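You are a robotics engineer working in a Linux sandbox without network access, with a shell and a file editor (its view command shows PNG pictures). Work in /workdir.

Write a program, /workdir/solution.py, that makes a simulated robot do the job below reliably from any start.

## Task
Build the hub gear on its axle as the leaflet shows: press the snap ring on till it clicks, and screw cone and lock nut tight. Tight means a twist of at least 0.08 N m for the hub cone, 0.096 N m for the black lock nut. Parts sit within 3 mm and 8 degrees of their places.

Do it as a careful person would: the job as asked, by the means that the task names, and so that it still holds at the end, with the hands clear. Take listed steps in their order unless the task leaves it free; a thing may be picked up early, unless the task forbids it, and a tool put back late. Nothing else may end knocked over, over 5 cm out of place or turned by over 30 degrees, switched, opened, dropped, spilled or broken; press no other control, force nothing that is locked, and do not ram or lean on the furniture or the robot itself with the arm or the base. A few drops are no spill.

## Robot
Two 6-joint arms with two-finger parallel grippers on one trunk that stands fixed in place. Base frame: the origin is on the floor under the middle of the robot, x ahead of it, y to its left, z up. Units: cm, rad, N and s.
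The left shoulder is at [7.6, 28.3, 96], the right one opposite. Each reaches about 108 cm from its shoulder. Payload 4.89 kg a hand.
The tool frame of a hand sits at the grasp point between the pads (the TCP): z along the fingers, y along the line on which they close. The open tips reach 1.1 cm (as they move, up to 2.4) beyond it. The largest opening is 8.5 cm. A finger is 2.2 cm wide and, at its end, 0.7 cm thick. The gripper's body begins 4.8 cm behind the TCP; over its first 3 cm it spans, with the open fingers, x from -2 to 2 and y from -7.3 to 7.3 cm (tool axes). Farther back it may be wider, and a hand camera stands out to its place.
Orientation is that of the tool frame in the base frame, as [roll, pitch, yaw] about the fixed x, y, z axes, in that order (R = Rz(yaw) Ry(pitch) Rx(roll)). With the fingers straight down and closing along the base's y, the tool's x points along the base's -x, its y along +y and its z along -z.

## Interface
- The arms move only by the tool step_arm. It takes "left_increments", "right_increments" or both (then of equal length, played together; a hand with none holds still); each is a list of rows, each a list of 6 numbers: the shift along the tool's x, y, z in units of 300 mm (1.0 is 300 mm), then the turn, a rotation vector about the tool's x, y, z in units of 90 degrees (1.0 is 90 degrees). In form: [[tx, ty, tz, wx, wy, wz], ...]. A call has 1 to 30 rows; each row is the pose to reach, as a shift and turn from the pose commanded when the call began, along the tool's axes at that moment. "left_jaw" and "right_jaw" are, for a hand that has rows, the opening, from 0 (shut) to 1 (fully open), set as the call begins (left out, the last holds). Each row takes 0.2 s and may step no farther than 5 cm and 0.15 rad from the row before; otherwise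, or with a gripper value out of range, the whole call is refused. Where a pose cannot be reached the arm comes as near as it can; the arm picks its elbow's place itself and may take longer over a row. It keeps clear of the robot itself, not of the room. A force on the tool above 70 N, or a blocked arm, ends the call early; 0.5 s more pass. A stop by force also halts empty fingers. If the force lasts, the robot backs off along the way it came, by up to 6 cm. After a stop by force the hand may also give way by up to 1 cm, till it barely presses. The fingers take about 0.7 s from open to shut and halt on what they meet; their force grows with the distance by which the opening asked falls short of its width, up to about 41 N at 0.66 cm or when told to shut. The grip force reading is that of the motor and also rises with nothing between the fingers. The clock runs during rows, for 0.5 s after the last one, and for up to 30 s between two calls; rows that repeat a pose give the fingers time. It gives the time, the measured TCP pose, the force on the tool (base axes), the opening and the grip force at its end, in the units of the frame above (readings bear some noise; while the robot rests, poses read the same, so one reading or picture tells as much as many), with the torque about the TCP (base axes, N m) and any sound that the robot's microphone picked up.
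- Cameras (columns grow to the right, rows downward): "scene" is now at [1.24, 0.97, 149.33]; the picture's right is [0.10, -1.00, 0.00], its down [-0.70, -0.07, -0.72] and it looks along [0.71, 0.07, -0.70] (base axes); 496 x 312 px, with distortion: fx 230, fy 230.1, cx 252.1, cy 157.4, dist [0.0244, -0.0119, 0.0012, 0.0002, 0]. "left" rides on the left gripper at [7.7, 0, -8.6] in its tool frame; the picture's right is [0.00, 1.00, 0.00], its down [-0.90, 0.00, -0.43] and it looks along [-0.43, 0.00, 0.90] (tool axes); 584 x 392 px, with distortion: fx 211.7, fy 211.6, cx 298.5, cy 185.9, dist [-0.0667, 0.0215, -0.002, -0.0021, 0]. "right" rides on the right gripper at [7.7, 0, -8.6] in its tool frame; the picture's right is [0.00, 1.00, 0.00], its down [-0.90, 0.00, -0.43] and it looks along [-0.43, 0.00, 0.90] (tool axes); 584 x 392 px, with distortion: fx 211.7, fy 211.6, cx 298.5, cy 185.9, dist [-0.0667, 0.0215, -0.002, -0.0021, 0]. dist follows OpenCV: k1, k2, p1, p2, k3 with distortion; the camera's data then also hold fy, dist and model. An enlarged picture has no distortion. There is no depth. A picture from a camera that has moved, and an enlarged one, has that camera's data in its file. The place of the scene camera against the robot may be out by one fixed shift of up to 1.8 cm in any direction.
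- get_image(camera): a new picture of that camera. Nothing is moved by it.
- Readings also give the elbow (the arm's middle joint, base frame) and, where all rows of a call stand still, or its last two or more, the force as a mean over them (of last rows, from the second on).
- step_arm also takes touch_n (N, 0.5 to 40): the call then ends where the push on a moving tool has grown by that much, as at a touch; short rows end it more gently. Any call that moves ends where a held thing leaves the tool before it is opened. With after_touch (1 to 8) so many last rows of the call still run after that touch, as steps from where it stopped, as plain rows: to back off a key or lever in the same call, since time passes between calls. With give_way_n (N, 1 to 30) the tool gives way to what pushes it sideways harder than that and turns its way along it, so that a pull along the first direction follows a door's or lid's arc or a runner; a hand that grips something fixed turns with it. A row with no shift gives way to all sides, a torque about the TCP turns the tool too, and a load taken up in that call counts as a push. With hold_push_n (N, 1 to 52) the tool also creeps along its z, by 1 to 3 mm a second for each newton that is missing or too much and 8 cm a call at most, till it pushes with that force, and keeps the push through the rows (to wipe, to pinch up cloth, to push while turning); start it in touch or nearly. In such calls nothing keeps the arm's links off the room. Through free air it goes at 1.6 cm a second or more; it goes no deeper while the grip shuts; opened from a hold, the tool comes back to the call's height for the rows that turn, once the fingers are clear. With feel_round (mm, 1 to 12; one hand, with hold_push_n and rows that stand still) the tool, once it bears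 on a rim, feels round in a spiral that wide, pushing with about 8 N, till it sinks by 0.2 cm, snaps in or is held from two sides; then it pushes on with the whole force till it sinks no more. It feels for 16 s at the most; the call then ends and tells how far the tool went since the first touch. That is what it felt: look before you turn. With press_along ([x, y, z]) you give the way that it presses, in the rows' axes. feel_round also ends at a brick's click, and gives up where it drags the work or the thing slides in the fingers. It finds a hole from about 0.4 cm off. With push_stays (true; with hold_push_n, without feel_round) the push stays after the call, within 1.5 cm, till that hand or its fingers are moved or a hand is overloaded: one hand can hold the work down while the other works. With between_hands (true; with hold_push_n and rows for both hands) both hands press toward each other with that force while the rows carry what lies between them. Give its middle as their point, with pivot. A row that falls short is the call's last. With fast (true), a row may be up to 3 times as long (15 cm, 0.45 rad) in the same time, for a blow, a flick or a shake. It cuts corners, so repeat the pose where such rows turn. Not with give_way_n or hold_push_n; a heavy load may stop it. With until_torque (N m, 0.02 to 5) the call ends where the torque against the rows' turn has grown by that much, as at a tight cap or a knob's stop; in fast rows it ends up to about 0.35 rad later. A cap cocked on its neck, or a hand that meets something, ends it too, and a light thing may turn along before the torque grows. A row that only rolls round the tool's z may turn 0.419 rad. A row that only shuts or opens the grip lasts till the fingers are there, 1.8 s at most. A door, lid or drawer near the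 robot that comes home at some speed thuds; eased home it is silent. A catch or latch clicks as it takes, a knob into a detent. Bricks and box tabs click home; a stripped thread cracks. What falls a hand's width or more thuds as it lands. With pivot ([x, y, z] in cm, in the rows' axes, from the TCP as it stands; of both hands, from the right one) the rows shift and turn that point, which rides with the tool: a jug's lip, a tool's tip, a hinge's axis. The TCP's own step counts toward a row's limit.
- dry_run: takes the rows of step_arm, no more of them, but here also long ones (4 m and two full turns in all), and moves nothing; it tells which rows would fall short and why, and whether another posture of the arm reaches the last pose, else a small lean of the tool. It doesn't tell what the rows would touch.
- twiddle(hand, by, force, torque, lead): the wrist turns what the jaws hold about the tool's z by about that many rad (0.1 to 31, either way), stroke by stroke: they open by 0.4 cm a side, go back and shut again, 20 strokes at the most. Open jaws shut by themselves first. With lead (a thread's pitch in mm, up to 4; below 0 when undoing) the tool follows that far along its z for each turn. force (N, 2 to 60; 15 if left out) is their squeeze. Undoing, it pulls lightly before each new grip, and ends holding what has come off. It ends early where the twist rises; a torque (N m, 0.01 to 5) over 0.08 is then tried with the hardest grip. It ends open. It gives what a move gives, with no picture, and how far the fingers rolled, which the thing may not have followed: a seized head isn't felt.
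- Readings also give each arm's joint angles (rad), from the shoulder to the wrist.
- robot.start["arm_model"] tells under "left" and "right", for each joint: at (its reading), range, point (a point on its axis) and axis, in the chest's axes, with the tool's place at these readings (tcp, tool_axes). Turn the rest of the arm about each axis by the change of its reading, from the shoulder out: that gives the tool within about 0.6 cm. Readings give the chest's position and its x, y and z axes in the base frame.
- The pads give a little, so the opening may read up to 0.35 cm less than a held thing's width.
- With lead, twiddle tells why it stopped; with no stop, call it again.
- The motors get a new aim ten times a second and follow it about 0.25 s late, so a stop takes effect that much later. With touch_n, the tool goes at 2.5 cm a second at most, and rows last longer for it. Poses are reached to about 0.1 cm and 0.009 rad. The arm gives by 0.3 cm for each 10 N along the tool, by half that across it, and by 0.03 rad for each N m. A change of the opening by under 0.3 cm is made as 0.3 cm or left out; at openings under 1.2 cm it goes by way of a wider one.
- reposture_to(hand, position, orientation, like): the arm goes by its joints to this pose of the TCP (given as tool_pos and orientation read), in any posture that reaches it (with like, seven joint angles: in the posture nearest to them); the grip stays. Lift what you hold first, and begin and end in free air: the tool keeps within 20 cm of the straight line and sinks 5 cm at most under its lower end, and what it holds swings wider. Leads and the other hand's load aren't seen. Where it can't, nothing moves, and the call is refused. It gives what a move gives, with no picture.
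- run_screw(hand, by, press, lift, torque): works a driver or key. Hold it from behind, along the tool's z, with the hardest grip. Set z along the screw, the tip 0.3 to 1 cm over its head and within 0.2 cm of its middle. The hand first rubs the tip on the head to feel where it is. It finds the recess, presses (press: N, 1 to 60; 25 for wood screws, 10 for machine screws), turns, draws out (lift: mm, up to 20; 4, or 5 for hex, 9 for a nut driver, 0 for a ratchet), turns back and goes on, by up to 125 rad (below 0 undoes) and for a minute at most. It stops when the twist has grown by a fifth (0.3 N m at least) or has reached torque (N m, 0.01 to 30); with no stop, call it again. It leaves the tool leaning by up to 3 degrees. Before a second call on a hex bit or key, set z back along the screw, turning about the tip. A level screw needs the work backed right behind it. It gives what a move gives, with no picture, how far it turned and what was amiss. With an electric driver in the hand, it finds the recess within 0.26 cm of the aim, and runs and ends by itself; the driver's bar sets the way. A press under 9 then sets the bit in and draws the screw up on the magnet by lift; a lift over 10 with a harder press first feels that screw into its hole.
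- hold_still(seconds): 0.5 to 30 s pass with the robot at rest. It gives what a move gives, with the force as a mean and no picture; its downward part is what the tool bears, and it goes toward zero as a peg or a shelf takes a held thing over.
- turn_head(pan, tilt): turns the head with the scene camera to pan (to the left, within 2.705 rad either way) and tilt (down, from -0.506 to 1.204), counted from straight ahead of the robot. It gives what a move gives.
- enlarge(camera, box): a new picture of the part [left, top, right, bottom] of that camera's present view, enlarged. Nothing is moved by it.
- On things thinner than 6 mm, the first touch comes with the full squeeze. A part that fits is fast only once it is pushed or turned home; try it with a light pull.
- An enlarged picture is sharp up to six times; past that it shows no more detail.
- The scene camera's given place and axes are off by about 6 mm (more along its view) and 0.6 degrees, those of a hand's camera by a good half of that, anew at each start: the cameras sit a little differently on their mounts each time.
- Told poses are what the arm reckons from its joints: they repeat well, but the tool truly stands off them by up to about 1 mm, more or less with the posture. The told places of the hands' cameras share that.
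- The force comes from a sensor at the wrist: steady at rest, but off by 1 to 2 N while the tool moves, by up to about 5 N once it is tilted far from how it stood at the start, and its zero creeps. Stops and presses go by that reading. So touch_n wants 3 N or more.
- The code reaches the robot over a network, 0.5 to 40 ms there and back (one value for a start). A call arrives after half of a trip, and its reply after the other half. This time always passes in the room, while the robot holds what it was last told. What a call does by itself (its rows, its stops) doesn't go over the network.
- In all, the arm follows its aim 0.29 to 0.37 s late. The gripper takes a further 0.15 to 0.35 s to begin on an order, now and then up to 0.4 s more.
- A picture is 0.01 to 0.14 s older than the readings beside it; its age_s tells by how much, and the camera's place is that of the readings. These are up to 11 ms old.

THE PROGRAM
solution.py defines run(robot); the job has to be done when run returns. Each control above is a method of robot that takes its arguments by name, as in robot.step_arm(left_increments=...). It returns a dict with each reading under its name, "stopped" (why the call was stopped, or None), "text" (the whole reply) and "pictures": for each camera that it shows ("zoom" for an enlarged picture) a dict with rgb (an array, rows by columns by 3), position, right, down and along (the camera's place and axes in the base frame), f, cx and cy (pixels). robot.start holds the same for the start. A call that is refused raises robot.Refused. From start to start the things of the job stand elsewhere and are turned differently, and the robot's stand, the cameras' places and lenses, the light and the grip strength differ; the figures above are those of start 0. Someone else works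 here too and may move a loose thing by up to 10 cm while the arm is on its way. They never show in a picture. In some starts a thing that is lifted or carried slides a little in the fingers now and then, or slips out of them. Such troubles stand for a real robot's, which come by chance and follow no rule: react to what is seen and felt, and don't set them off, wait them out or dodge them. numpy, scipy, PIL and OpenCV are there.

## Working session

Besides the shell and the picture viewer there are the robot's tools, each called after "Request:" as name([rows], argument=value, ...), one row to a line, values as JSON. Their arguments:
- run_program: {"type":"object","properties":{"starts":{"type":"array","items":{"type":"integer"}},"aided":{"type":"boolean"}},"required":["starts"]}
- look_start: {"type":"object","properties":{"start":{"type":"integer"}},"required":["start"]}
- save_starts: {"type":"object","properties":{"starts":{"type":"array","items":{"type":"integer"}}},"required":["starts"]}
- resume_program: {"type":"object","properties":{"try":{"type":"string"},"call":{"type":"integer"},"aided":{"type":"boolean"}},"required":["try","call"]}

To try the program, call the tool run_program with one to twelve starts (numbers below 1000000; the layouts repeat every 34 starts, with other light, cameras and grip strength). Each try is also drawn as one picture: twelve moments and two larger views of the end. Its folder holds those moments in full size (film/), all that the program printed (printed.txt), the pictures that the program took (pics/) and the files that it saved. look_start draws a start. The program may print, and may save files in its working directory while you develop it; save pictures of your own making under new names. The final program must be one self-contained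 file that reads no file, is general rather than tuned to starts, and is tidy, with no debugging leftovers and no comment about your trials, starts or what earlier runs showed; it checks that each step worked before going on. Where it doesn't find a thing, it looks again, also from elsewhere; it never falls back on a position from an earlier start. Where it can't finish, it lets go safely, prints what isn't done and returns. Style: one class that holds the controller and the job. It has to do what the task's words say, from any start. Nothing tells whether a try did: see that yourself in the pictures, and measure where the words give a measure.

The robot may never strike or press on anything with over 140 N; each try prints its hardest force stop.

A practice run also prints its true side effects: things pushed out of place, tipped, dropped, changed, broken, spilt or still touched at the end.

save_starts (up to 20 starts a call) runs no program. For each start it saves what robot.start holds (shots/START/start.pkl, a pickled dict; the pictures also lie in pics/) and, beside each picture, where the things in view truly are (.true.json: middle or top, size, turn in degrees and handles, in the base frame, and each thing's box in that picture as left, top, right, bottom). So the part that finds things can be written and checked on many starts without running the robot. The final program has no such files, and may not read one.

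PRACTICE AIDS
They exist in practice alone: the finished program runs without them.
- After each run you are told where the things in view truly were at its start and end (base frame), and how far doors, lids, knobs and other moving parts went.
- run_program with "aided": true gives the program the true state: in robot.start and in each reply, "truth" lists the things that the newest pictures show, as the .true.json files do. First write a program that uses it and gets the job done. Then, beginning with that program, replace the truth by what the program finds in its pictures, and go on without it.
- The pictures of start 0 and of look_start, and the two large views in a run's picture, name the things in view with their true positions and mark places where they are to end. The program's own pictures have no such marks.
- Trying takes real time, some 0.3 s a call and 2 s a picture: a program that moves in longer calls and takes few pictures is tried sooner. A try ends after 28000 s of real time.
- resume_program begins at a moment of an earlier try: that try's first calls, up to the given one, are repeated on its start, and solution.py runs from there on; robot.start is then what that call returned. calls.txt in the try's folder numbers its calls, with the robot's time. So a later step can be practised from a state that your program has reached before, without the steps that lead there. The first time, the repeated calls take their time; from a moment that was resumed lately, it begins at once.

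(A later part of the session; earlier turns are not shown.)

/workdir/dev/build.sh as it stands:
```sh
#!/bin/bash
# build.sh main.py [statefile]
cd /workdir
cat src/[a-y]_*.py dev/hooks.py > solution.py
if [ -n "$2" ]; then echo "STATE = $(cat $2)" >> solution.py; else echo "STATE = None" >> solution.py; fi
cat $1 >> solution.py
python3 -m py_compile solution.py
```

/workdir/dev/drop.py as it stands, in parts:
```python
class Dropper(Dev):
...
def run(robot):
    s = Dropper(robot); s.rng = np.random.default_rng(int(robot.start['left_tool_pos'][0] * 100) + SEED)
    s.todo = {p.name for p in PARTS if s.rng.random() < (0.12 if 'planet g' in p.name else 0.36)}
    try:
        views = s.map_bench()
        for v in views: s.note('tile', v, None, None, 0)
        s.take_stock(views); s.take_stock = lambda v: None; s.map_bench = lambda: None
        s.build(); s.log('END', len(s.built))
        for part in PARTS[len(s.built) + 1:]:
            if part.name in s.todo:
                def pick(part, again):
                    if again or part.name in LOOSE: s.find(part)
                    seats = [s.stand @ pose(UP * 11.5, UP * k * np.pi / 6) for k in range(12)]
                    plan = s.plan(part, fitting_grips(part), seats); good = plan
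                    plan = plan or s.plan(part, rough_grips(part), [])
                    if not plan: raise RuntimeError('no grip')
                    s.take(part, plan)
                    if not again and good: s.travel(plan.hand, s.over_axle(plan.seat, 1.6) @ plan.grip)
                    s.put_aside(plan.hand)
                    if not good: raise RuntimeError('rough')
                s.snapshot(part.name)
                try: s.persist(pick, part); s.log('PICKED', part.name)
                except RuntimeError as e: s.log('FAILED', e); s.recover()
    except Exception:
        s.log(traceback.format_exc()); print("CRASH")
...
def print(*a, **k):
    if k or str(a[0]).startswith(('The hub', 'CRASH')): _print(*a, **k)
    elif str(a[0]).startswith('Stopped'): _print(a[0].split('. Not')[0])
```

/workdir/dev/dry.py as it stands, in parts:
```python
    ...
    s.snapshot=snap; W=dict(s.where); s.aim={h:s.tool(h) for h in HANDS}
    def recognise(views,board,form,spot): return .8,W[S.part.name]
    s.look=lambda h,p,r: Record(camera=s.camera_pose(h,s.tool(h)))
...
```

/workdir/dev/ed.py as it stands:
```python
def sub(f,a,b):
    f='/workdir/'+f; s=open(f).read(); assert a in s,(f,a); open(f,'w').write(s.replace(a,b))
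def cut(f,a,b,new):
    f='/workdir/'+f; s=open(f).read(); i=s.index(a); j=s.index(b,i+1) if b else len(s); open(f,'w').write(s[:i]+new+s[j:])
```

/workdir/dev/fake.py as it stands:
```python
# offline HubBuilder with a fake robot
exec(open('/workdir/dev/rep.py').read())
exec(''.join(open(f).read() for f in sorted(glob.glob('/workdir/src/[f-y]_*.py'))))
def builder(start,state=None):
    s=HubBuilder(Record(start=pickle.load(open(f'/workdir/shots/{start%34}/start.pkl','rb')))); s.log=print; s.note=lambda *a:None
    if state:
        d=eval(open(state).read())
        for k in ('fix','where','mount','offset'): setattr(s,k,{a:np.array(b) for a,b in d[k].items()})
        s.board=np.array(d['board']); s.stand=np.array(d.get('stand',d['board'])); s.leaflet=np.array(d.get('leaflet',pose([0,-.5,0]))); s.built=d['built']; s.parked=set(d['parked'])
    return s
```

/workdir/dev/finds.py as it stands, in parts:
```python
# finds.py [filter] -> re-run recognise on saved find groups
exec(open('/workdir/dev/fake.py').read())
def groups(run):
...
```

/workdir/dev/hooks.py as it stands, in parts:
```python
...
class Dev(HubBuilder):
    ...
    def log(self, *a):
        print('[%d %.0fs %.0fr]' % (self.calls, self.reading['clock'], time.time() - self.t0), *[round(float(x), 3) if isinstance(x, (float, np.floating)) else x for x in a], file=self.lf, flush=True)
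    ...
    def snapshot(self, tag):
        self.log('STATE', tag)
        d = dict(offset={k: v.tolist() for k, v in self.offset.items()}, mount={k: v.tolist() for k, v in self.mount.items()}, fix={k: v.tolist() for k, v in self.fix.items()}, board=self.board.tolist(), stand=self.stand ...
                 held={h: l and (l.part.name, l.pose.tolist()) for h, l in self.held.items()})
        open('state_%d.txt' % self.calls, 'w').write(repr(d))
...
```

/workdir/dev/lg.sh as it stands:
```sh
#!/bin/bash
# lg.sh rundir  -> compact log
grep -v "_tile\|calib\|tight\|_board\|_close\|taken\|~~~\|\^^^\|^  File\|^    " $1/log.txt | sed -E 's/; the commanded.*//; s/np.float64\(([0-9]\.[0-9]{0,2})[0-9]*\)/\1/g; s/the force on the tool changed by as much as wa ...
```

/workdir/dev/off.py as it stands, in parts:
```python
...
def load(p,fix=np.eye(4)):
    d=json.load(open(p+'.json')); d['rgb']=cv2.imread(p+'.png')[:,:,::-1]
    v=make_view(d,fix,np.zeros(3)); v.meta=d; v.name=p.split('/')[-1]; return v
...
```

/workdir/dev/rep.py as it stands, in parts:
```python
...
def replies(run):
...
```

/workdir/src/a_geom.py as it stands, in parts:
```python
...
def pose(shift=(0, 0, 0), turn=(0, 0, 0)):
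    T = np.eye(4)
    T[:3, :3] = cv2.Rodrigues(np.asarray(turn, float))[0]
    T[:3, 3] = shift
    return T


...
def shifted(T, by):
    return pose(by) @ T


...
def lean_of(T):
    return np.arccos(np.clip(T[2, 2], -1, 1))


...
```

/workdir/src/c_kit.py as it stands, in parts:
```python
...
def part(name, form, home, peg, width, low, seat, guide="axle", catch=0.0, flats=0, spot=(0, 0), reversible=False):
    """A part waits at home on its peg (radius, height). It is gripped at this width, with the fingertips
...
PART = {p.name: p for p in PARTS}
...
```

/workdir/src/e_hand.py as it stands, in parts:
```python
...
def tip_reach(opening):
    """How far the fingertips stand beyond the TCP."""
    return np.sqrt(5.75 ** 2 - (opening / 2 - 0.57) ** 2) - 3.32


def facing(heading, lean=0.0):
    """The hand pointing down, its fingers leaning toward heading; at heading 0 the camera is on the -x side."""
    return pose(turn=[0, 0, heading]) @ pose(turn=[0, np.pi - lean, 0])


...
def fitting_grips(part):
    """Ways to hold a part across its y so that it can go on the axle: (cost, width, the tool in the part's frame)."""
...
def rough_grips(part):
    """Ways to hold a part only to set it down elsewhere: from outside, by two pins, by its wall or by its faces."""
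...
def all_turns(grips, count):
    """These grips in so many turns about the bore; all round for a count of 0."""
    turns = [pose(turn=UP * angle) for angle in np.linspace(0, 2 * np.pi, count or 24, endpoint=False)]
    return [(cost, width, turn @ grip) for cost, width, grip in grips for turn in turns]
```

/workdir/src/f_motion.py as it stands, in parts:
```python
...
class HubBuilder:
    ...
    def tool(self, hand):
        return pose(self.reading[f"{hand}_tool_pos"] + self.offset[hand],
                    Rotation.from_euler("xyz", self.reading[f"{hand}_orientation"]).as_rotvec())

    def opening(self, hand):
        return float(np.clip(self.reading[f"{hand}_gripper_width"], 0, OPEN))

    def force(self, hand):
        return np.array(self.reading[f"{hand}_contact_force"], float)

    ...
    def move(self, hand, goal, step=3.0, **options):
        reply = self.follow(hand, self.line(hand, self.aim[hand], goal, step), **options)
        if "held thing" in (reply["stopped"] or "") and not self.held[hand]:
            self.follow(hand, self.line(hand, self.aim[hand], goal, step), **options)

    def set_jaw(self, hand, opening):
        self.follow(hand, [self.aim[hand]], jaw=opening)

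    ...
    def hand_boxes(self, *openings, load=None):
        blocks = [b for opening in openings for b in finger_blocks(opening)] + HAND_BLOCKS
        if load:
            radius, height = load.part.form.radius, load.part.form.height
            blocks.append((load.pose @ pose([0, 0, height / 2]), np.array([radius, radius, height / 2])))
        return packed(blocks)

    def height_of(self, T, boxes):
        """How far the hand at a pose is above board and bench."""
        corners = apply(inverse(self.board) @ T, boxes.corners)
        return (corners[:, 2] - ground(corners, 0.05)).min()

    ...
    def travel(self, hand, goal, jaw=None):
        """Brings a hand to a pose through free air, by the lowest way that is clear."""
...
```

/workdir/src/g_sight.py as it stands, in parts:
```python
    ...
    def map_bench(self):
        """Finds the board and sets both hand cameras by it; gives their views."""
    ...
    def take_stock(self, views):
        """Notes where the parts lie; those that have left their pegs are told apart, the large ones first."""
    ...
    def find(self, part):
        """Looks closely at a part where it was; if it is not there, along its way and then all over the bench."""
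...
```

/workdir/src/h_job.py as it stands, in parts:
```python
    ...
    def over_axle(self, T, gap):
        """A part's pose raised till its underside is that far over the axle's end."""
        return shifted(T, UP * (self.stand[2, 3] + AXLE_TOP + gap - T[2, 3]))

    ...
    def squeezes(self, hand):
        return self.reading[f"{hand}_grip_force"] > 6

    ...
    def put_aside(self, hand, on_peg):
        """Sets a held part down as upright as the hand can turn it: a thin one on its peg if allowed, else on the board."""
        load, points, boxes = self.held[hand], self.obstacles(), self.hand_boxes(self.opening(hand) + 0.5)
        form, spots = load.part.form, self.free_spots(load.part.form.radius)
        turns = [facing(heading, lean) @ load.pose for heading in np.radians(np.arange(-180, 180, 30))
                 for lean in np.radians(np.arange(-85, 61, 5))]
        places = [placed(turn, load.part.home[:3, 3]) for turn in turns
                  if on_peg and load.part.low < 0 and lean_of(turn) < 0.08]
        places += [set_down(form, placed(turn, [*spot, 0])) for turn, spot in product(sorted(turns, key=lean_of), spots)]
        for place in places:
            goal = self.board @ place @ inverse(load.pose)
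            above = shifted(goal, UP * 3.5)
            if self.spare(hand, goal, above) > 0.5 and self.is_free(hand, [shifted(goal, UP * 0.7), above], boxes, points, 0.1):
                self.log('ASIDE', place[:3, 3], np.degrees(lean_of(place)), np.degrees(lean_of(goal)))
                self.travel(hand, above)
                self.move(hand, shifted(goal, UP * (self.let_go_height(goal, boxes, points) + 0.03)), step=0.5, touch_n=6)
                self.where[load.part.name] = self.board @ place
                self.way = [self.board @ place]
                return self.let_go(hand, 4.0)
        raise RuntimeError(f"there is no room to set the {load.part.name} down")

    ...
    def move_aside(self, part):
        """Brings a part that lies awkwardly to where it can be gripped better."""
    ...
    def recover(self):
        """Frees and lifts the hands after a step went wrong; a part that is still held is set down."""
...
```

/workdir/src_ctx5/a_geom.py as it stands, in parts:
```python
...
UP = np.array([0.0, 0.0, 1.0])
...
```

```bash
cd /workdir && cat > dev/t.py <<'E'
exec(open('/workdir/dev/ed.py').read())
sub('src/h_job.py','''        turns = [facing(heading, lean) @ load.pose for heading in np.radians(np.arange(-180, 180, 30))
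                 for lean in np.radians(np.arange(-85, 61, 5))]
''','''        tools = [facing(*np.radians(angles)) for angles in product(range(-180, 180, 30), range(-85, 61, 5))]
        turns = [T @ load.pose for T in sorted(tools, key=lambda T: lean_of(T @ load.pose) - 0.1 * lean_of(T))]
''')
sub('src/h_job.py','product(sorted(turns, key=lean_of), spots)','product(turns, spots)')
sub('dev/drop.py','s.plan(part, fitting_grips(part), seats); good = plan','s.plan(part, all_turns(fitting_grips(part), part.flats), seats)')
cut('dev/drop.py','                    plan = plan or','                s.snapshot','''                    if not plan: s.move_aside(part); raise RuntimeError('rough')
                    s.take(part, plan)
                    if not again: s.travel(plan.hand, s.over_axle(plan.seat, 1.6) @ plan.grip)
                    s.put_aside(plan.hand, True)
''')
E
python3 dev/t.py
cat > dev/exp10.py <<'E'

def run(robot):
    s = Dev(robot)
    def trial(name, fn):
        s.snapshot(name); s.missed, s.way = [], []
        try: fn(PART[name])
        except RuntimeError as e:
            s.log('TROUBLE', e)
            try: s.recover()
            except RuntimeError as e: s.log('TROUBLE', e)
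    def washer(part):
        W = 2.0; grips = all_turns(fitting_grips(part), 0)
        plan = s.plan(part, grips, []); s.take(part, plan); s.put_aside(plan.hand, True); s.find(part)
        plan = s.plan(part, grips, []); s.take(part, plan); s.put_aside(plan.hand, False)
        for rep in range(3):
          for stages in ((-0.45,), (-0.12, -0.6), (0.0, -0.32)):
            s.find(part)
            g = [(0, part.width, pose(UP * 0.02) @ facing(0) @ pose([0, 0, -tip_reach(part.width)]))]
            plan = s.plan(part, all_turns(g, 0), []); hand = plan.hand; take = plan.lying @ plan.grip; s.missed = s.missed[-2:] + [take]
            s.travel(hand, shifted(take, UP * 3), jaw=part.width + 0.9)
            take = shifted(take, -UP * s.height_of(take, s.hand_boxes(W)))
            for h in (-0.7, -0.35, -0.13):
                s.move(hand, shifted(take, UP * 0.6), jaw=part.width + 0.9); s.move(hand, shifted(take, UP * h), step=0.3)
                out = ['%.2f %.0fN' % ((s.tool(hand) - take)[2, 3], s.force(hand)[2])]
                for d in stages:
                    s.set_jaw(hand, max(W + d, 0))
                    out.append('| z%.2f o%.2f %.0fN %.0fN' % ((s.tool(hand) - take)[2, 3], s.opening(hand) - W, s.reading[hand + '_grip_force'], s.force(hand)[2]))
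                s.move(hand, shifted(take, UP * 0.12), step=0.3)
                s.log('GRIP', stages, h, *out, '=> %.0fN' % s.reading[hand + '_grip_force'], 'OK' if s.squeezes(hand) else 'no')
                s.set_jaw(hand, part.width + 0.9)
            s.move(hand, shifted(take, UP * 3.5))
    def odd(pick):
        def fn(part):
            s.find(part); plan = s.plan(part, [g for g in rough_grips(part) if pick(g[1])], [])
            if not plan: raise RuntimeError('no plan')
            s.take(part, plan); s.put_aside(plan.hand, True); s.find(part)
        return fn
    def drag(part):
        s.find(part); s.drag(part); s.find(part)
    try:
        s.take_stock(s.map_bench())
        k = int(robot.start['left_tool_pos'][0] * 100) % 3
        trial('lock washer', washer)
        trial('lock washer', drag)
        trial('snap ring', odd(lambda w: w < 1.6))
        trial(*[('planet carrier', odd(lambda w: w < 4)), ('gear ring', odd(lambda w: w < 2)), ('hub sprocket', odd(lambda w: w < 3))][k])
        for name in ('hub cone', 'clutch spring', 'ball ring', 'driver'):
            if np.linalg.norm((s.where[name] - s.board @ PART[name].home)[:3, 3]) > 1: trial(name, drag)
    except Exception:
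        s.log(traceback.format_exc()); print("CRASH")
E
dev/build.sh dev/exp10.py; sed -i 's/    def recognise(views,board,form,spot): return .8,W\[S.part.name\]/    def recognise(views,board,form,spot): return .8,W[S.part.name]\n    s.find_stand=lambda:None/' dev/dry.py; SLIP="clutch,lock washer,driver" python3 dev/dry.py 4 14 2>&1 | tail -20
```

```text
clutch: the left hand did not get where it was sent
ASIDE [-3.21 17.41  0.6 ] 0.0 180.0
driver: the left hand did not get where it was sent
ASIDE [-8.54   3.431  0.   ] 0.0 180.0
lock washer: the left hand did not get where it was sent
ASIDE [-11.45 -22.89   0.9 ] 0.0 180.0
The hub is built.
4 389 3465 41s
clutch: the left hand did not get where it was sent
ASIDE [-3.21 17.41  0.6 ] 0.0 170.00000000000003
driver: the right hand did not get where it was sent
ASIDE [-8.54   0.483  0.059] 1.999999999999765 145.0
REACH hub cone -0.14807106710127016 ['screw', 'run_down', 'move', 'follow']
REACH hub cone -0.14807106710125595 ['persist', 'screw', 'move', 'follow']
lock washer: the left hand did not get where it was sent
ASIDE [-11.45 -22.89   0.9 ] 8.537736462515939e-07 169.99999999999997
The hub is built.
14 411 4339 70s
```

Request:
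run_program(starts=[4,7,10,12,6], aided=true)

```text
start 4: the program ran to its end; ended at 924 s after 468 calls; force stops 1, the hardest at 70 N; side effects: none; picture: runs/022_start4/film.png
truly, at the start (base frame, cm): planet carrier middle [79.9, 50.1, 75.4], turned 77.0 degrees; sun gear middle [75.3, 39.9, 76.1], turned -79.0 degrees; planet gear middle [62.8, 28.4, 76.1], turned -79.0 degrees; planet gear middle [61.9, 33.3, 76.1], turned -79.0 degrees; planet gear middle [60.9, 38.2, 76.1], turned -79.0 degrees; planet gear middle [60.0, 43.1, 76.1], turned -79.0 degrees; carrier plate middle [68.7, 31.5, 76.4], turned -79.0 degrees; gear ring middle [67.8, 53.7, 76.2], turned -70.0 degrees; clutch middle [68.0, 38.8, 76.2], turned -79.0 degrees; clutch spring middle [56.6, 45.7, 75.9], turned 52.0 degrees; spring collar middle [61.7, 48.8, 76.2], turned -79.0 degrees; ball ring middle [75.8, 32.9, 75.9], turned 177.0 degrees; ball cage middle [81.3, 4.1, 76.3], turned -79.0 degrees; driver middle [86.2, -2.6, 76.3], turned -18.0 degrees; hub sprocket middle [69.6, 9.6, 76.1], turned -79.0 degrees; lock washer middle [67.3, -2.3, 76.2], turned -79.0 degrees
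truly, at the end (base frame, cm): planet carrier middle [79.9, 50.1, 75.4], turned 77.0 degrees; sun gear middle [75.3, 39.8, 76.1], turned -79.0 degrees; planet gear middle [62.8, 28.3, 76.1], turned -79.0 degrees; planet gear middle [61.9, 33.3, 76.1], turned -79.0 degrees; planet gear middle [61.0, 38.2, 76.1], turned -79.0 degrees; planet gear middle [60.1, 43.1, 76.1], turned -79.0 degrees; carrier plate middle [68.8, 31.5, 76.4], turned -79.0 degrees; gear ring middle [68.9, 54.2, 76.1], turned -65.0 degrees; clutch middle [68.0, 38.8, 76.2], turned -79.0 degrees; clutch spring middle [55.2, 45.8, 74.7], turned 7.0 degrees; spring collar middle [61.7, 48.8, 76.2], turned -79.0 degrees; ball ring middle [75.8, 32.9, 75.9], turned 177.0 degrees; ball cage middle [81.4, 4.0, 76.3], turned -79.0 degrees; driver middle [88.3, -3.6, 75.8], turned -28.0 degrees; hub sprocket middle [69.6, 9.6, 76.1], turned -79.0 degrees; lock washer middle [67.0, 25.1, 75.3], turned -2.0 degrees

start 7: the program ran to its end; ended at 915 s after 452 calls; force stops 2, the hardest at 70 N; side effects: none; picture: runs/022_start7/film.png
truly, at the start (base frame, cm): planet carrier middle [101.7, 2.5, 75.4], turned -170.0 degrees; sun gear middle [92.5, -5.6, 76.1], turned -103.0 degrees; planet gear middle [76.4, -11.0, 76.1], turned -103.0 degrees; planet gear middle [77.5, -6.1, 76.1], turned -103.0 degrees; planet gear middle [78.7, -1.2, 76.1], turned -103.0 degrees; planet gear middle [79.9, 3.6, 76.1], turned -103.0 degrees; carrier plate middle [83.1, -10.5, 76.4], turned -103.0 degrees; gear ring middle [89.8, 7.6, 76.3], turned 29.0 degrees; clutch middle [85.3, -3.5, 76.2], turned -103.0 degrees; clutch spring middle [74.5, 0.1, 74.7], turned -171.0 degrees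; spring collar middle [83.7, 8.2, 76.2], turned -103.0 degrees; ball ring middle [85.1, -32.1, 75.9], turned -103.0 degrees; ball cage middle [83.3, -40.7, 76.3], turned -103.0 degrees; driver middle [81.1, -48.8, 76.3], turned -103.0 degrees; hub sprocket middle [74.9, -30.9, 76.1], turned -103.0 degrees; lock washer middle [68.0, -40.8, 76.2], turned -103.0 degrees
truly, at the end (base frame, cm): planet carrier middle [101.7, 2.5, 75.4], turned -170.0 degrees; sun gear middle [92.5, -5.5, 76.1], turned -103.0 degrees; planet gear middle [76.4, -10.9, 76.1], turned -103.0 degrees; planet gear middle [77.6, -6.1, 76.1], turned -103.0 degrees; planet gear middle [78.7, -1.2, 76.1], turned -103.0 degrees; planet gear middle [79.9, 3.6, 76.1], turned -103.0 degrees; carrier plate middle [83.1, -10.5, 76.4], turned -103.0 degrees; gear ring middle [89.8, 7.6, 76.3], turned 29.0 degrees; clutch middle [85.4, -3.5, 76.2], turned -103.0 degrees; clutch spring middle [74.5, 0.0, 74.7], turned -178.0 degrees; spring collar middle [83.8, 8.2, 76.2], turned -103.0 degrees; ball ring middle [85.1, -32.1, 75.9], turned -103.0 degrees; ball cage middle [83.4, -40.7, 76.3], turned -103.0 degrees; driver middle [81.1, -48.8, 76.3], turned -103.0 degrees; hub sprocket middle [74.9, -30.8, 76.1], turned -103.0 degrees; lock washer middle [73.8, -15.3, 75.3], turned -21.0 degrees

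start 10: the program ran to its end; ended at 971 s after 466 calls; force stops 0; side effects: none; picture: runs/022_start10/film.png
truly, at the start (base frame, cm): planet carrier middle [87.8, 20.7, 76.6], turned -85.0 degrees; sun gear middle [87.9, 27.1, 76.1], turned -85.0 degrees; planet gear middle [74.3, 16.9, 76.1], turned -85.0 degrees; planet gear middle [73.9, 21.8, 76.1], turned -85.0 degrees; planet gear middle [73.5, 26.8, 76.1], turned -85.0 degrees; planet gear middle [73.0, 31.8, 76.1], turned -85.0 degrees; carrier plate middle [80.5, 19.4, 76.4], turned -85.0 degrees; gear ring middle [92.5, 37.5, 75.8], turned -157.0 degrees; clutch middle [80.5, 26.7, 76.2], turned -85.0 degrees; clutch spring middle [72.2, 41.4, 74.7], turned 103.0 degrees; spring collar middle [75.3, 37.3, 76.2], turned -85.0 degrees; ball ring middle [99.6, -19.5, 74.7], turned -165.0 degrees; ball cage middle [90.4, -9.1, 76.3], turned -85.0 degrees; driver middle [90.8, -17.5, 76.3], turned -85.0 degrees; hub sprocket middle [79.2, -2.5, 76.1], turned -85.0 degrees; lock washer middle [75.8, -14.1, 76.2], turned -85.0 degrees
truly, at the end (base frame, cm): planet carrier middle [76.8, 7.5, 76.6], turned 140.0 degrees; sun gear middle [87.9, 27.1, 76.1], turned -85.0 degrees; planet gear middle [74.4, 16.8, 76.1], turned -85.0 degrees; planet gear middle [73.9, 21.8, 76.1], turned -85.0 degrees; planet gear middle [73.5, 26.8, 76.1], turned -85.0 degrees; planet gear middle [73.1, 31.8, 76.1], turned -85.0 degrees; carrier plate middle [80.6, 19.4, 76.4], turned -85.0 degrees; gear ring middle [92.6, 37.5, 75.8], turned -157.0 degrees; clutch middle [80.5, 26.7, 76.2], turned -85.0 degrees; clutch spring middle [70.1, 41.3, 74.7], turned 81.0 degrees; spring collar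 middle [75.3, 37.3, 76.2], turned -85.0 degrees; ball ring middle [100.9, -17.3, 74.7], turned -165.0 degrees; ball cage middle [90.4, -9.2, 76.3], turned -85.0 degrees; driver middle [90.8, -17.6, 76.3], turned -85.0 degrees; hub sprocket middle [79.3, -2.5, 76.1], turned -85.0 degrees; lock washer middle [73.2, 12.3, 75.3], turned -12.0 degrees

start 12: the program ran to its end; ended at 929 s after 476 calls; force stops 0; side effects: none; picture: runs/022_start12/film.png
truly, at the start (base frame, cm): planet carrier middle [81.0, -4.0, 76.6], turned -103.0 degrees; sun gear middle [83.1, 2.0, 76.1], turned -103.0 degrees; planet gear middle [67.0, -3.4, 76.1], turned -103.0 degrees; planet gear middle [68.1, 1.4, 76.1], turned -103.0 degrees; planet gear middle [69.3, 6.3, 76.1], turned -103.0 degrees; planet gear middle [70.4, 11.2, 76.1], turned -103.0 degrees; carrier plate middle [73.7, -3.0, 76.4], turned -103.0 degrees; gear ring middle [93.2, 12.6, 75.1], turned -74.0 degrees; clutch middle [75.9, 4.0, 76.2], turned -103.0 degrees; clutch spring middle [73.0, 20.1, 74.7], turned -144.0 degrees; spring collar middle [74.3, 15.7, 76.2], turned -103.0 degrees; ball ring middle [75.8, -24.5, 75.9], turned -103.0 degrees; ball cage middle [74.1, -33.2, 76.3], turned -103.0 degrees; driver middle [76.5, -45.4, 75.9], turned -97.0 degrees; hub sprocket middle [65.6, -23.4, 76.1], turned -103.0 degrees; lock washer middle [58.7, -33.3, 76.2], turned -103.0 degrees
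truly, at the end (base frame, cm): planet carrier middle [81.0, -3.9, 76.6], turned -103.0 degrees; planet gear middle [67.0, -3.4, 76.1], turned -103.0 degrees; planet gear middle [68.2, 1.4, 76.1], turned -103.0 degrees; planet gear middle [69.3, 6.3, 76.1], turned -103.0 degrees; planet gear middle [70.5, 11.2, 76.1], turned -103.0 degrees; carrier plate middle [73.7, -2.9, 76.4], turned -103.0 degrees; gear ring middle [93.2, 12.6, 75.1], turned -74.0 degrees; clutch middle [76.0, 4.0, 76.2], turned -103.0 degrees; clutch spring middle [73.0, 20.0, 74.7], turned -144.0 degrees; spring collar middle [74.3, 15.7, 76.2], turned -103.0 degrees; ball ring middle [75.8, -24.5, 75.9], turned -103.0 degrees; ball cage middle [74.1, -33.1, 76.3], turned -103.0 degrees; driver middle [77.1, -45.5, 75.7], turned -94.0 degrees; hub sprocket middle [65.6, -23.3, 76.1], turned -103.0 degrees; lock washer middle [65.1, -8.2, 75.3], turned -20.0 degrees; snap ring middle [65.2, -32.8, 76.2], turned -103.0 degrees

start 6: the program ran to its end; ended at 967 s after 466 calls; force stops 0; side effects: none; picture: runs/022_start6/film.png
truly, at the start (base frame, cm): planet carrier middle [93.1, 27.2, 76.6], turned -85.0 degrees; sun gear middle [93.2, 33.5, 76.1], turned -85.0 degrees; planet gear middle [79.7, 23.3, 76.1], turned -85.0 degrees; planet gear middle [79.2, 28.2, 76.1], turned -85.0 degrees; planet gear middle [78.8, 33.2, 76.1], turned -85.0 degrees; planet gear middle [78.3, 38.2, 76.1], turned -85.0 degrees; carrier plate middle [85.9, 25.8, 76.4], turned -85.0 degrees; gear ring middle [91.0, 42.4, 76.3], turned -85.0 degrees; clutch middle [85.8, 33.2, 76.2], turned -85.0 degrees; clutch spring middle [96.6, 43.6, 74.7], turned 95.0 degrees;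 spring collar middle [80.5, 43.7, 76.2], turned -85.0 degrees; ball ring middle [94.7, 6.1, 75.9], turned -85.0 degrees; ball cage middle [95.8, -2.7, 76.3], turned -85.0 degrees; driver middle [100.2, -12.7, 76.3], turned -135.0 degrees; hub sprocket middle [84.7, 3.9, 76.1], turned -85.0 degrees; lock washer middle [81.3, -7.7, 76.2], turned -85.0 degrees
truly, at the end (base frame, cm): planet carrier middle [93.1, 27.2, 76.6], turned -85.0 degrees; sun gear middle [93.3, 33.5, 76.1], turned -85.0 degrees; planet gear middle [79.7, 23.2, 76.1], turned -85.0 degrees; planet gear middle [79.3, 28.2, 76.1], turned -85.0 degrees; planet gear middle [78.8, 33.2, 76.1], turned -85.0 degrees; planet gear middle [78.4, 38.2, 76.1], turned -85.0 degrees; carrier plate middle [85.9, 25.8, 76.4], turned -85.0 degrees; gear ring middle [91.0, 42.4, 76.3], turned -85.0 degrees; clutch middle [85.9, 33.1, 76.2], turned -85.0 degrees; clutch spring middle [96.6, 43.6, 74.7], turned 90.0 degrees; spring collar middle [80.6, 43.7, 76.2], turned -85.0 degrees; ball ring middle [94.8, 6.0, 75.9], turned -85.0 degrees; ball cage middle [95.9, -2.7, 76.3], turned -85.0 degrees; driver middle [100.8, -16.0, 76.0], turned -144.0 degrees; hub sprocket middle [84.7, 3.9, 76.1], turned -85.0 degrees; lock washer middle [78.8, 10.9, 75.3], turned -9.0 degrees
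```

```bash
cd /workdir
grep -h GRIP runs/022_start*/log.txt | sed -E 's/.*GRIP (\(.*\)) (\S+) .* (OK|no)$/\1 \2 \3/' | sort | uniq -c; dev/lg.sh runs/022_start4 | grep GRIP | head -9; for k in 4 7; do grep -n "passed its limit" runs/022_start$k/log.txt | cut -c1-200; done
```

```text
      7 (-0.12, -0.6) -0.13 OK
      8 (-0.12, -0.6) -0.13 no
      8 (-0.12, -0.6) -0.35 OK
      7 (-0.12, -0.6) -0.35 no
      6 (-0.12, -0.6) -0.7 OK
      9 (-0.12, -0.6) -0.7 no
      7 (-0.45,) -0.13 OK
      8 (-0.45,) -0.13 no
      5 (-0.45,) -0.35 OK
     10 (-0.45,) -0.35 no
      4 (-0.45,) -0.7 OK
     11 (-0.45,) -0.7 no
      5 (0.0, -0.32) -0.13 OK
     10 (0.0, -0.32) -0.13 no
      2 (0.0, -0.32) -0.35 OK
     13 (0.0, -0.32) -0.35 no
      1 (0.0, -0.32) -0.7 OK
     14 (0.0, -0.32) -0.7 no
113 GRIP (-0.45,) -0.7 -0.02 14N | z0.02 o-0.04 17N 15N => 0N no
119 GRIP (-0.45,) -0.35 -0.05 7N | z0.02 o-0.04 18N 9N => 0N no
124 GRIP (-0.45,) -0.13 -0.05 3N | z0.20 o-0.76 1N 9N => 0N no
139 GRIP (-0.12, -0.6) -0.7 -0.05 14N | z-0.01 o-0.08 1N 16N | z0.00 o-0.16 16N 15N => 0N no
145 GRIP (-0.12, -0.6) -0.35 -0.05 7N | z0.00 o-0.08 1N 8N | z0.22 o-0.60 0N 5N => 1N no
151 GRIP (-0.12, -0.6) -0.13 -0.05 6N | z0.01 o-0.04 2N 8N | z0.23 o-0.56 0N 1N => 0N no
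167 GRIP (0.0, -0.32) -0.7 -0.06 15N | z0.01 o0.00 4N 18N | z0.03 o-0.08 17N 16N => 1N no
174 GRIP (0.0, -0.32) -0.35 -0.04 6N | z0.00 o-0.08 2N 7N | z0.03 o-0.16 18N 8N => 0N no
180 GRIP (0.0, -0.32) -0.13 -0.05 0N | z0.00 o0.00 0N 3N | z0.03 o-0.12 18N 2N => 18N OK
118:[364 677s 1455r]    >> step_arm ['stops so far: 1, the hardest at 70 N', 'stopped in row 9 (left hand): the force on the tool passed its limit at 70 N (the readings are from after the stop); the c
36:[118 256s 415r]    >> step_arm ['stops so far: 1, the hardest at 70 N', 'stopped in row 1 (right hand): the force on the tool passed its limit at 70 N (the readings are from after the stop); the co
286:[335 604s 1336r]    >> step_arm ['stops so far: 2, the hardest at 70 N', 'stopped in row 1 (right hand): the force on the tool passed its limit at 70 N (the readings are from after the stop); the 
```

```bash
cd /workdir && for k in 4 7; do echo == $k; dev/lg.sh runs/022_start$k | tac | sed '/GRIP/,$d' | tac | uniq -f2 | grep -v "step_arm \['stops so far[^']*'\]$" | cut -c1-140; done
```

```text
== 4
354 STATE lock washer
360 040_find_lock_washer 0.88 [-6.09 5.12 -0.01] 0.0
360 DRAG left 180.0 [-1.95 -2.27 0. ]
363 >> step_arm ["stopped in row 16 (left hand): touch
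364 >> step_arm ['stops so far: 1, the hardest at 70 N', 'stopped in row 9 (left hand): the force on the tool passed its limit at 70 N (the 
371 043_find_lock_washer 0.83 [-6.73 4.16 0.00] 0.0
371 STATE snap ring
377 046_find_snap_ring 0.81 [-5.24 -20.90 0.78] 0.0
377 TROUBLE no plan
379 STATE gear ring
386 049_find_gear_ring 0.71 [-0.50 31.79 -0.07] 23.68
386 PLAN gear ring left lean 15 cost 7.2 gap 0.31
388 052_pre_gear_ring 0.73 [0.01 0.00 0. ]
390 down [-0.04 0.01 -0.06 ] [-0.6 0.2 0.8] False
391 pinch 0.76 21.6 [-0.2 1.1 1.2]
392 grip 0.76 21.5 [-0.4 1. 1.3]
393 TROUBLE the gear ring slipped out of the fingers
395 STATE hub cone
401 053_find_hub_cone 0.86 [-11.50 -1.78 -0.06] 0.0
401 DRAG left 180.0 [-2.94 0.55 0. ]
403 >> step_arm ['stops so far: 1, the hardest at 70 N', "stopped in row 16 (left hand): touch
411 056_find_hub_cone 0.0 [-13.37 -0.64 1.97] 0.0
419 candidates [(0.83, [-12.1, -1.8]), (0.5, [-3.8, 10.0]), (0.38, [-6.6, 4.4])]
425 059_find_hub_cone 0.82 [-12.10 -1.77 -0.06] 0.0
425 STATE clutch spring
431 062_find_clutch_spring 0.54 [-13.02 26.32 -0.02] 0.0
431 DRAG left 180.0 [-2.27 1.95 0. ]
433 >> step_arm ['stops so far: 1, the hardest at 70 N', "stopped in row 16 (left hand): touch
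441 065_find_clutch_spring 0.38 [-14.39 26.79 -1.16] 0.0
441 STATE ball ring
447 068_find_ball_ring 0.73 [3.43 10.15 -0.02] 0.0
447 TROUBLE the ball ring lies out of reach
449 STATE driver
455 071_find_driver 0.78 [7.04 -26.73 0.06] 0.0
455 DRAG right 180.0 [2.27 -1.95 0. ]
460 >> step_arm ['stops so far: 1, the hardest at 70 N', "stopped in row 16 (right hand): touch
468 074_find_driver 0.77 [8.29 -28.04 -0.31] 31.10
== 7
338 STATE lock washer
344 037_find_lock_washer 0.83 [-9.80 3.76 0.03] 0.0
344 DRAG left 180.0 [-2.91 -0.69 0. ]
348 >> step_arm ['stops so far: 2, the hardest at 70 N', "stopped in row 16 (left hand): touch
358 040_find_lock_washer 0.73 [-11.74 3.24 0.00] 1.86
358 STATE snap ring
364 043_find_snap_ring 0.88 [-5.22 -20.86 0.81] 0.0
364 TROUBLE no plan
366 STATE hub sprocket
372 046_find_hub_sprocket 0.80 [-6.99 -11.56 0.50] 0.0
372 TROUBLE no plan
374 STATE hub cone
380 049_find_hub_cone 0.73 [-11.15 -33.68 -1.26] 0.0
380 DRAG right 180.0 [-2.91 -0.69 0. ]
383 >> step_arm ['stops so far: 2, the hardest at 70 N', "stopped in row 17 (right hand): touch
391 052_find_hub_cone 0.08 [-13.06 -33.19 0.64 ] 11.59
399 candidates [(0.85, [-11.7, -34.1]), (0.45, [-10.4, -28.6]), (0.17, [-16.0, -20.0])]
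405 055_find_hub_cone 0.76 [-11.75 -34.12 -1.26] 0.0
405 STATE clutch spring
411 058_find_clutch_spring 0.69 [-14.60 18.41 -1.18] 0.0
411 DRAG left 180.0 [-0.85 -2.87 0. ]
415 >> step_arm ['stops so far: 2, the hardest at 70 N', "stopped in row 16 (left hand): touch
423 061_find_clutch_spring 0.0 [-14.14 16.83 -0.38] 26.01
433 candidates [(0.71, [-3.7, 9.9]), (0.69, [-3.0, 17.5]), (0.64, [-7.6, 28.2])]
439 064_find_clutch_spring 0.31 [-3.98 10.19 0.04] 0.0
445 067_find_clutch_spring 0.24 [-3.27 17.51 0.03] 0.0
452 070_find_clutch_spring 0.0 [-7.48 28.38 -0.00] 0.0
```

```bash
cd /workdir && cat > dev/t.py <<'E'
exec(open('/workdir/dev/fake.py').read())
for k,ns,h in ((4,(363,364),'left'),(7,(116,117,118,333,334,335),'right')):
    for r in replies(f'runs/022_start{k}'):
        if r['n'] in ns: print(k,r['n'],{a:b for a,b in r['args'].items() if 'incr' not in a},r[h+'_tool_pos'],r[h+'_contact_force'],r[h+'_gripper_width'],r[h+'_grip_force'])
E
python3 dev/t.py; for k in 4 7 10 12 6; do echo == $k; grep GRIP runs/022_start$k/log.txt | sed -E 's/.*GRIP (\(.*\)) (\S+) \S+ (\S+) .*\| z(\S+) o(\S+) (\S+) \S+ => (\S+) (OK|no)$/\3 \5 \6>\7/' | paste -d'|' - - - - - - - - - ; done;  for k in 10 12 6; do echo == $k; dev/lg.sh runs/022_start$k | tac | sed '/GRIP/,$d' | tac | uniq -f2 | grep -v "step_arm\|down\|pre_" | cut -c1-100; done
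```

```text
4 363 {'touch_n': 4} [67.33, 26.11, 77.74] [-0.4, 0.0, 1.4] 0.0 36.0
4 364 {'touch_n': 20} [66.29, 24.31, 77.82] [-0.2, 0.7, -0.2] 0.0 35.8
7 116 {} [75.98, -15.69, 77.56] [-1.6, 0.2, 6.0] 2.83 0.0
7 117 {'right_jaw': 0.1823529411764706} [76.04, -15.69, 77.73] [-0.2, 0.2, 0.0] 2.45 1.3
7 118 {} [76.03, -15.71, 77.82] [-0.5, 0.4, 0.1] 1.56 0.0
7 333 {} [75.99, -15.72, 77.55] [-0.1, 0.4, 2.5] 2.88 0.0
7 334 {'right_jaw': 0.23529411764705882} [76.0, -15.75, 77.6] [-0.2, -0.1, 3.7] 1.87 0.1
7 335 {'right_jaw': 0.1976470588235294} [76.0, -15.67, 77.82] [0.0, -1.1, 3.8] 0.53 0.0
== 4
14N -0.04 17N>0N|7N -0.04 18N>0N|3N -0.76 1N>0N|14N -0.16 16N>0N|7N -0.60 0N>1N|6N -0.56 0N>0N|15N -0.08 17N>1N|6N -0.16 18N>0N|0N -0.12 18N>18N
15N -0.12 17N>16N|6N -0.16 16N>0N|2N -0.12 17N>17N|16N -0.60 0N>1N|7N -0.68 0N>0N|3N -0.80 0N>0N|14N -0.08 18N>0N|7N -0.16 17N>0N|2N -0.12 18N>17N
13N -0.60 5N>0N|7N -0.44 1N>0N|1N -0.56 0N>0N|17N -0.12 16N>16N|7N -0.12 16N>16N|2N -0.12 18N>18N|14N -0.04 18N>0N|8N -0.12 16N>0N|2N -0.64 0N>0N
== 7
13N -0.03 20N>0N|6N 0.45 1N>0N|3N -0.37 2N>1N|13N -0.13 22N>22N|7N -0.13 20N>19N|2N -0.13 21N>21N|13N -0.03 18N>0N|5N -0.15 15N>0N|3N -0.32 1N>1N
13N -0.15 17N>1N|6N -0.37 0N>0N|2N -0.49 1N>0N|14N -0.13 19N>19N|6N -0.13 19N>19N|2N -0.87 1N>2N|14N -0.08 20N>0N|7N -0.25 2N>2N|4N -0.39 2N>1N
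15N -0.03 16N>0N|6N -0.13 19N>20N|1N -0.13 20N>20N|13N -0.13 23N>22N|7N -0.61 0N>1N|3N -0.15 23N>23N|15N -0.13 19N>20N|7N -0.13 18N>18N|2N -1.47 0N>1N
== 10
12N -0.04 21N>0N|6N -0.04 16N>0N|2N -0.63 0N>0N|14N -0.11 19N>0N|6N -0.11 19N>0N|2N -0.71 0N>0N|16N -0.34 1N>1N|8N -0.34 0N>0N|3N -0.11 19N>20N
15N -0.11 19N>20N|7N -0.11 21N>20N|3N -0.11 19N>20N|15N -0.82 3N>0N|6N -0.11 18N>18N|2N -0.71 1N>0N|15N -0.37 0N>0N|9N -0.30 0N>1N|4N -0.41 0N>0N
15N -0.11 20N>0N|7N -2.00 2N>0N|4N -0.11 18N>17N|13N -0.11 19N>18N|7N -0.11 19N>19N|3N -0.11 16N>17N|13N -0.08 17N>0N|7N -0.11 18N>0N|2N -0.52 2N>2N
== 12
13N -0.11 18N>17N|6N -0.11 18N>18N|1N -0.11 17N>17N|13N -0.95 0N>0N|12N -0.11 23N>24N|8N -0.11 24N>24N|13N -0.08 17N>0N|6N -0.20 11N>0N|1N -0.47 2N>0N
12N -0.05 20N>0N|6N -0.68 1N>0N|2N -0.68 0N>0N|12N -0.08 22N>0N|6N -0.89 0N>0N|1N -0.11 21N>21N|13N -0.05 18N>0N|6N -0.08 19N>0N|3N -0.53 3N>1N
13N -0.05 19N>0N|7N -0.68 2N>1N|2N -0.35 0N>1N|13N -0.20 17N>0N|7N -0.80 0N>0N|2N -0.53 0N>0N|13N -0.05 18N>0N|9N -0.20 4N>0N|1N -0.11 19N>20N
== 6
14N -0.04 22N>1N|8N -0.37 0N>0N|4N -0.56 0N>0N|14N -0.12 25N>0N|9N -0.60 0N>0N|4N -0.68 0N>0N|14N -0.08 17N>1N|8N -0.12 16N>16N|3N -0.12 16N>16N
14N -0.12 17N>17N|7N -0.12 17N>16N|3N -0.16 18N>17N|14N -0.60 0N>0N|8N -0.12 26N>25N|6N -0.60 1N>1N|14N -0.08 17N>1N|10N -0.32 0N>0N|5N -0.56 0N>0N
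14N -0.08 17N>1N|7N -0.12 16N>16N|3N -0.12 17N>17N|14N -0.12 26N>26N|8N -0.12 21N>22N|3N -0.12 23N>23N|14N -0.08 18N>0N|8N -0.44 2N>0N|4N -0.37 2N>1N
== 10
341 STATE lock washer
347 037_find_lock_washer 0.89 [-9.89 3.51 0.00] 0.0
347 DRAG left 180.0 [-2.98 0.26 0. ]
358 040_find_lock_washer 0.87 [-11.71 3.66 0.00] 0.0
358 STATE snap ring
366 043_find_snap_ring 0.94 [-5.19 -20.92 0.84] 0.0
366 TROUBLE no plan
368 STATE planet carrier
376 046_find_planet_carrier 0.65 [3.54 10.77 0.09] 0.0
376 PLAN planet carrier left lean 15 cost 2.1 gap 1.16
381 pinch 3.66 20.3 [1.1 -1.3 1.8]
382 grip 3.66 40.6 [1.3 -1.1 1.7]
384 050_held_planet_carrier 0.68 [-0.00 0.03 0.03] [-0.10 -0.96 0.09] TRUE [3.59 10.69] z [3.4 6.2] 
384 ASIDE [-8.54 -1.48 0.03] 1.03 165.0
395 051_find_planet_carrier 0.64 [-8.54 -1.47 0.04] 0.0
395 STATE hub cone
403 054_find_hub_cone 0.83 [-2.29 -27.21 -0.04] 0.0
403 DRAG right 180.0 [0.26 2.98 0. ]
414 057_find_hub_cone 0.04 [-1.96 -25.62 -0.03] 0.0
422 candidates [(0.77, [-2.1, -26.9]), (0.56, [-10.4, -28.5]), (0.36, [3.2, -27.5])]
428 060_find_hub_cone 0.81 [-2.10 -26.95 -0.07] 0.0
428 STATE clutch spring
435 063_find_clutch_spring 0.56 [-10.15 32.72 -1.26] 0.0
435 DRAG left 180.0 [-2.98 0.26 0. ]
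447 066_find_clutch_spring 0.46 [-12.91 33.10 -0.42] 90.01
447 STATE ball ring
455 069_find_ball_ring 0.62 [11.78 -30.30 -1.23] 0.0
455 DRAG right 150.0 [1.72 2.45 0. ]
466 072_find_ball_ring 0.59 [13.25 -28.20 -1.16] 0.0
== 12
336 STATE lock washer
342 037_find_lock_washer 0.76 [-9.35 3.57 0.04] 0.0
342 DRAG left 180.0 [-2.92 -0.68 0. ]
357 040_find_lock_washer 0.64 [-10.95 3.08 0.08] 0.0
357 STATE snap ring
363 043_find_snap_ring 0.92 [-5.22 -20.85 0.80] 0.0
363 TROUBLE no plan
365 STATE hub sprocket
371 046_find_hub_sprocket 0.74 [-6.98 -11.55 0.50] 0.0
371 TROUBLE no plan
373 STATE hub cone
379 049_find_hub_cone 0.59 [-9.84 -32.46 -0.34] 64.12
379 DRAG right 180.0 [-2.92 -0.68 0. ]
391 052_find_hub_cone 0.0 [-11.84 -33.23 0.22] 0.0
399 candidates [(0.53, [-10.4, -28.5]), (0.52, [-10.5, -33.0]), (0.52, [-10.5, -33.1])]
405 055_find_hub_cone 0.44 [-10.44 -28.55 -0.05] 0.0
411 058_find_hub_cone 0.55 [-10.53 -32.44 -0.24] 69.97
411 STATE clutch spring
418 061_find_clutch_spring 0.47 [-9.66 32.45 -1.19] 0.0
418 DRAG left 180.0 [-0.86 -2.87 0. ]
429 064_find_clutch_spring 0.0 [-10.23 31.33 0.00] 0.0
437 candidates [(0.8, [-9.7, 32.4]), (0.54, [-3.2, 17.6]), (0.0, [-4.8, 23.3])]
444 067_find_clutch_spring 0.49 [-9.67 32.37 -1.21] 0.0
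444 STATE driver
451 070_find_driver 0.54 [8.13 -30.54 -0.19] 32.93
451 DRAG right 180.0 [2.92 0.68 0. ]
462 073_find_driver 0.04 [10.67 -30.57 -0.65] 11.10
470 candidates [(0.7, [9.2, -30.5]), (0.7, [9.2, -30.5]), (0.34, [3.5, -19.1])]
476 076_find_driver 0.73 [8.70 -30.48 -0.43] 26.19
== 6
340 STATE lock washer
346 037_find_lock_washer 0.85 [-10.27 -4.2 0.01] 0.0
346 DRAG left 180.0 [-2.98 0.27 0. ]
356 040_find_lock_washer 0.76 [-12.21 -4.10 0.00] 0.0
356 STATE snap ring
362 043_find_snap_ring 0.94 [-5.19 -20.91 0.79] 0.0
362 TROUBLE no plan
364 STATE gear ring
371 046_find_gear_ring 0.79 [2.85 26.07 0.01] 0.0
371 TROUBLE no plan
373 STATE hub cone
381 049_find_hub_cone 0.59 [-14.43 -30.79 -0.89] 26.23
381 DRAG right 180.0 [-0.27 -2.98 0. ]
392 052_find_hub_cone 0.03 [-15.15 -32.46 -1.19] 0.0
400 candidates [(0.62, [-14.7, -30.8]), (0.51, [-10.4, -28.6]), (0.0, [-11.4, -22.8])]
406 055_find_hub_cone 0.60 [-14.35 -30.88 -0.84] 28.91
406 STATE clutch spring
415 058_find_clutch_spring 0.37 [7.79 26.81 -0.44] 90.64
415 DRAG left 165.0 [2.98 -0.27 0. ]
426 061_find_clutch_spring 0.10 [8.66 26.91 -0.46] 90.03
434 candidates [(0.84, [-3.3, 17.2]), (0.44, [8.4, 26.9]), (0.3, [15.4, 35.1])]
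440 064_find_clutch_spring 0.23 [-3.27 17.25 -0.00] 0.0
446 067_find_clutch_spring 0.36 [7.81 26.91 -0.49] 89.19
446 STATE driver
455 070_find_driver 0.82 [6.98 -29.6 0.08] 0.0
455 DRAG right 150.0 [-0.27 -2.98 0. ]
466 073_find_driver 0.69 [6.94 -32.32 -0.10] 35.36
```

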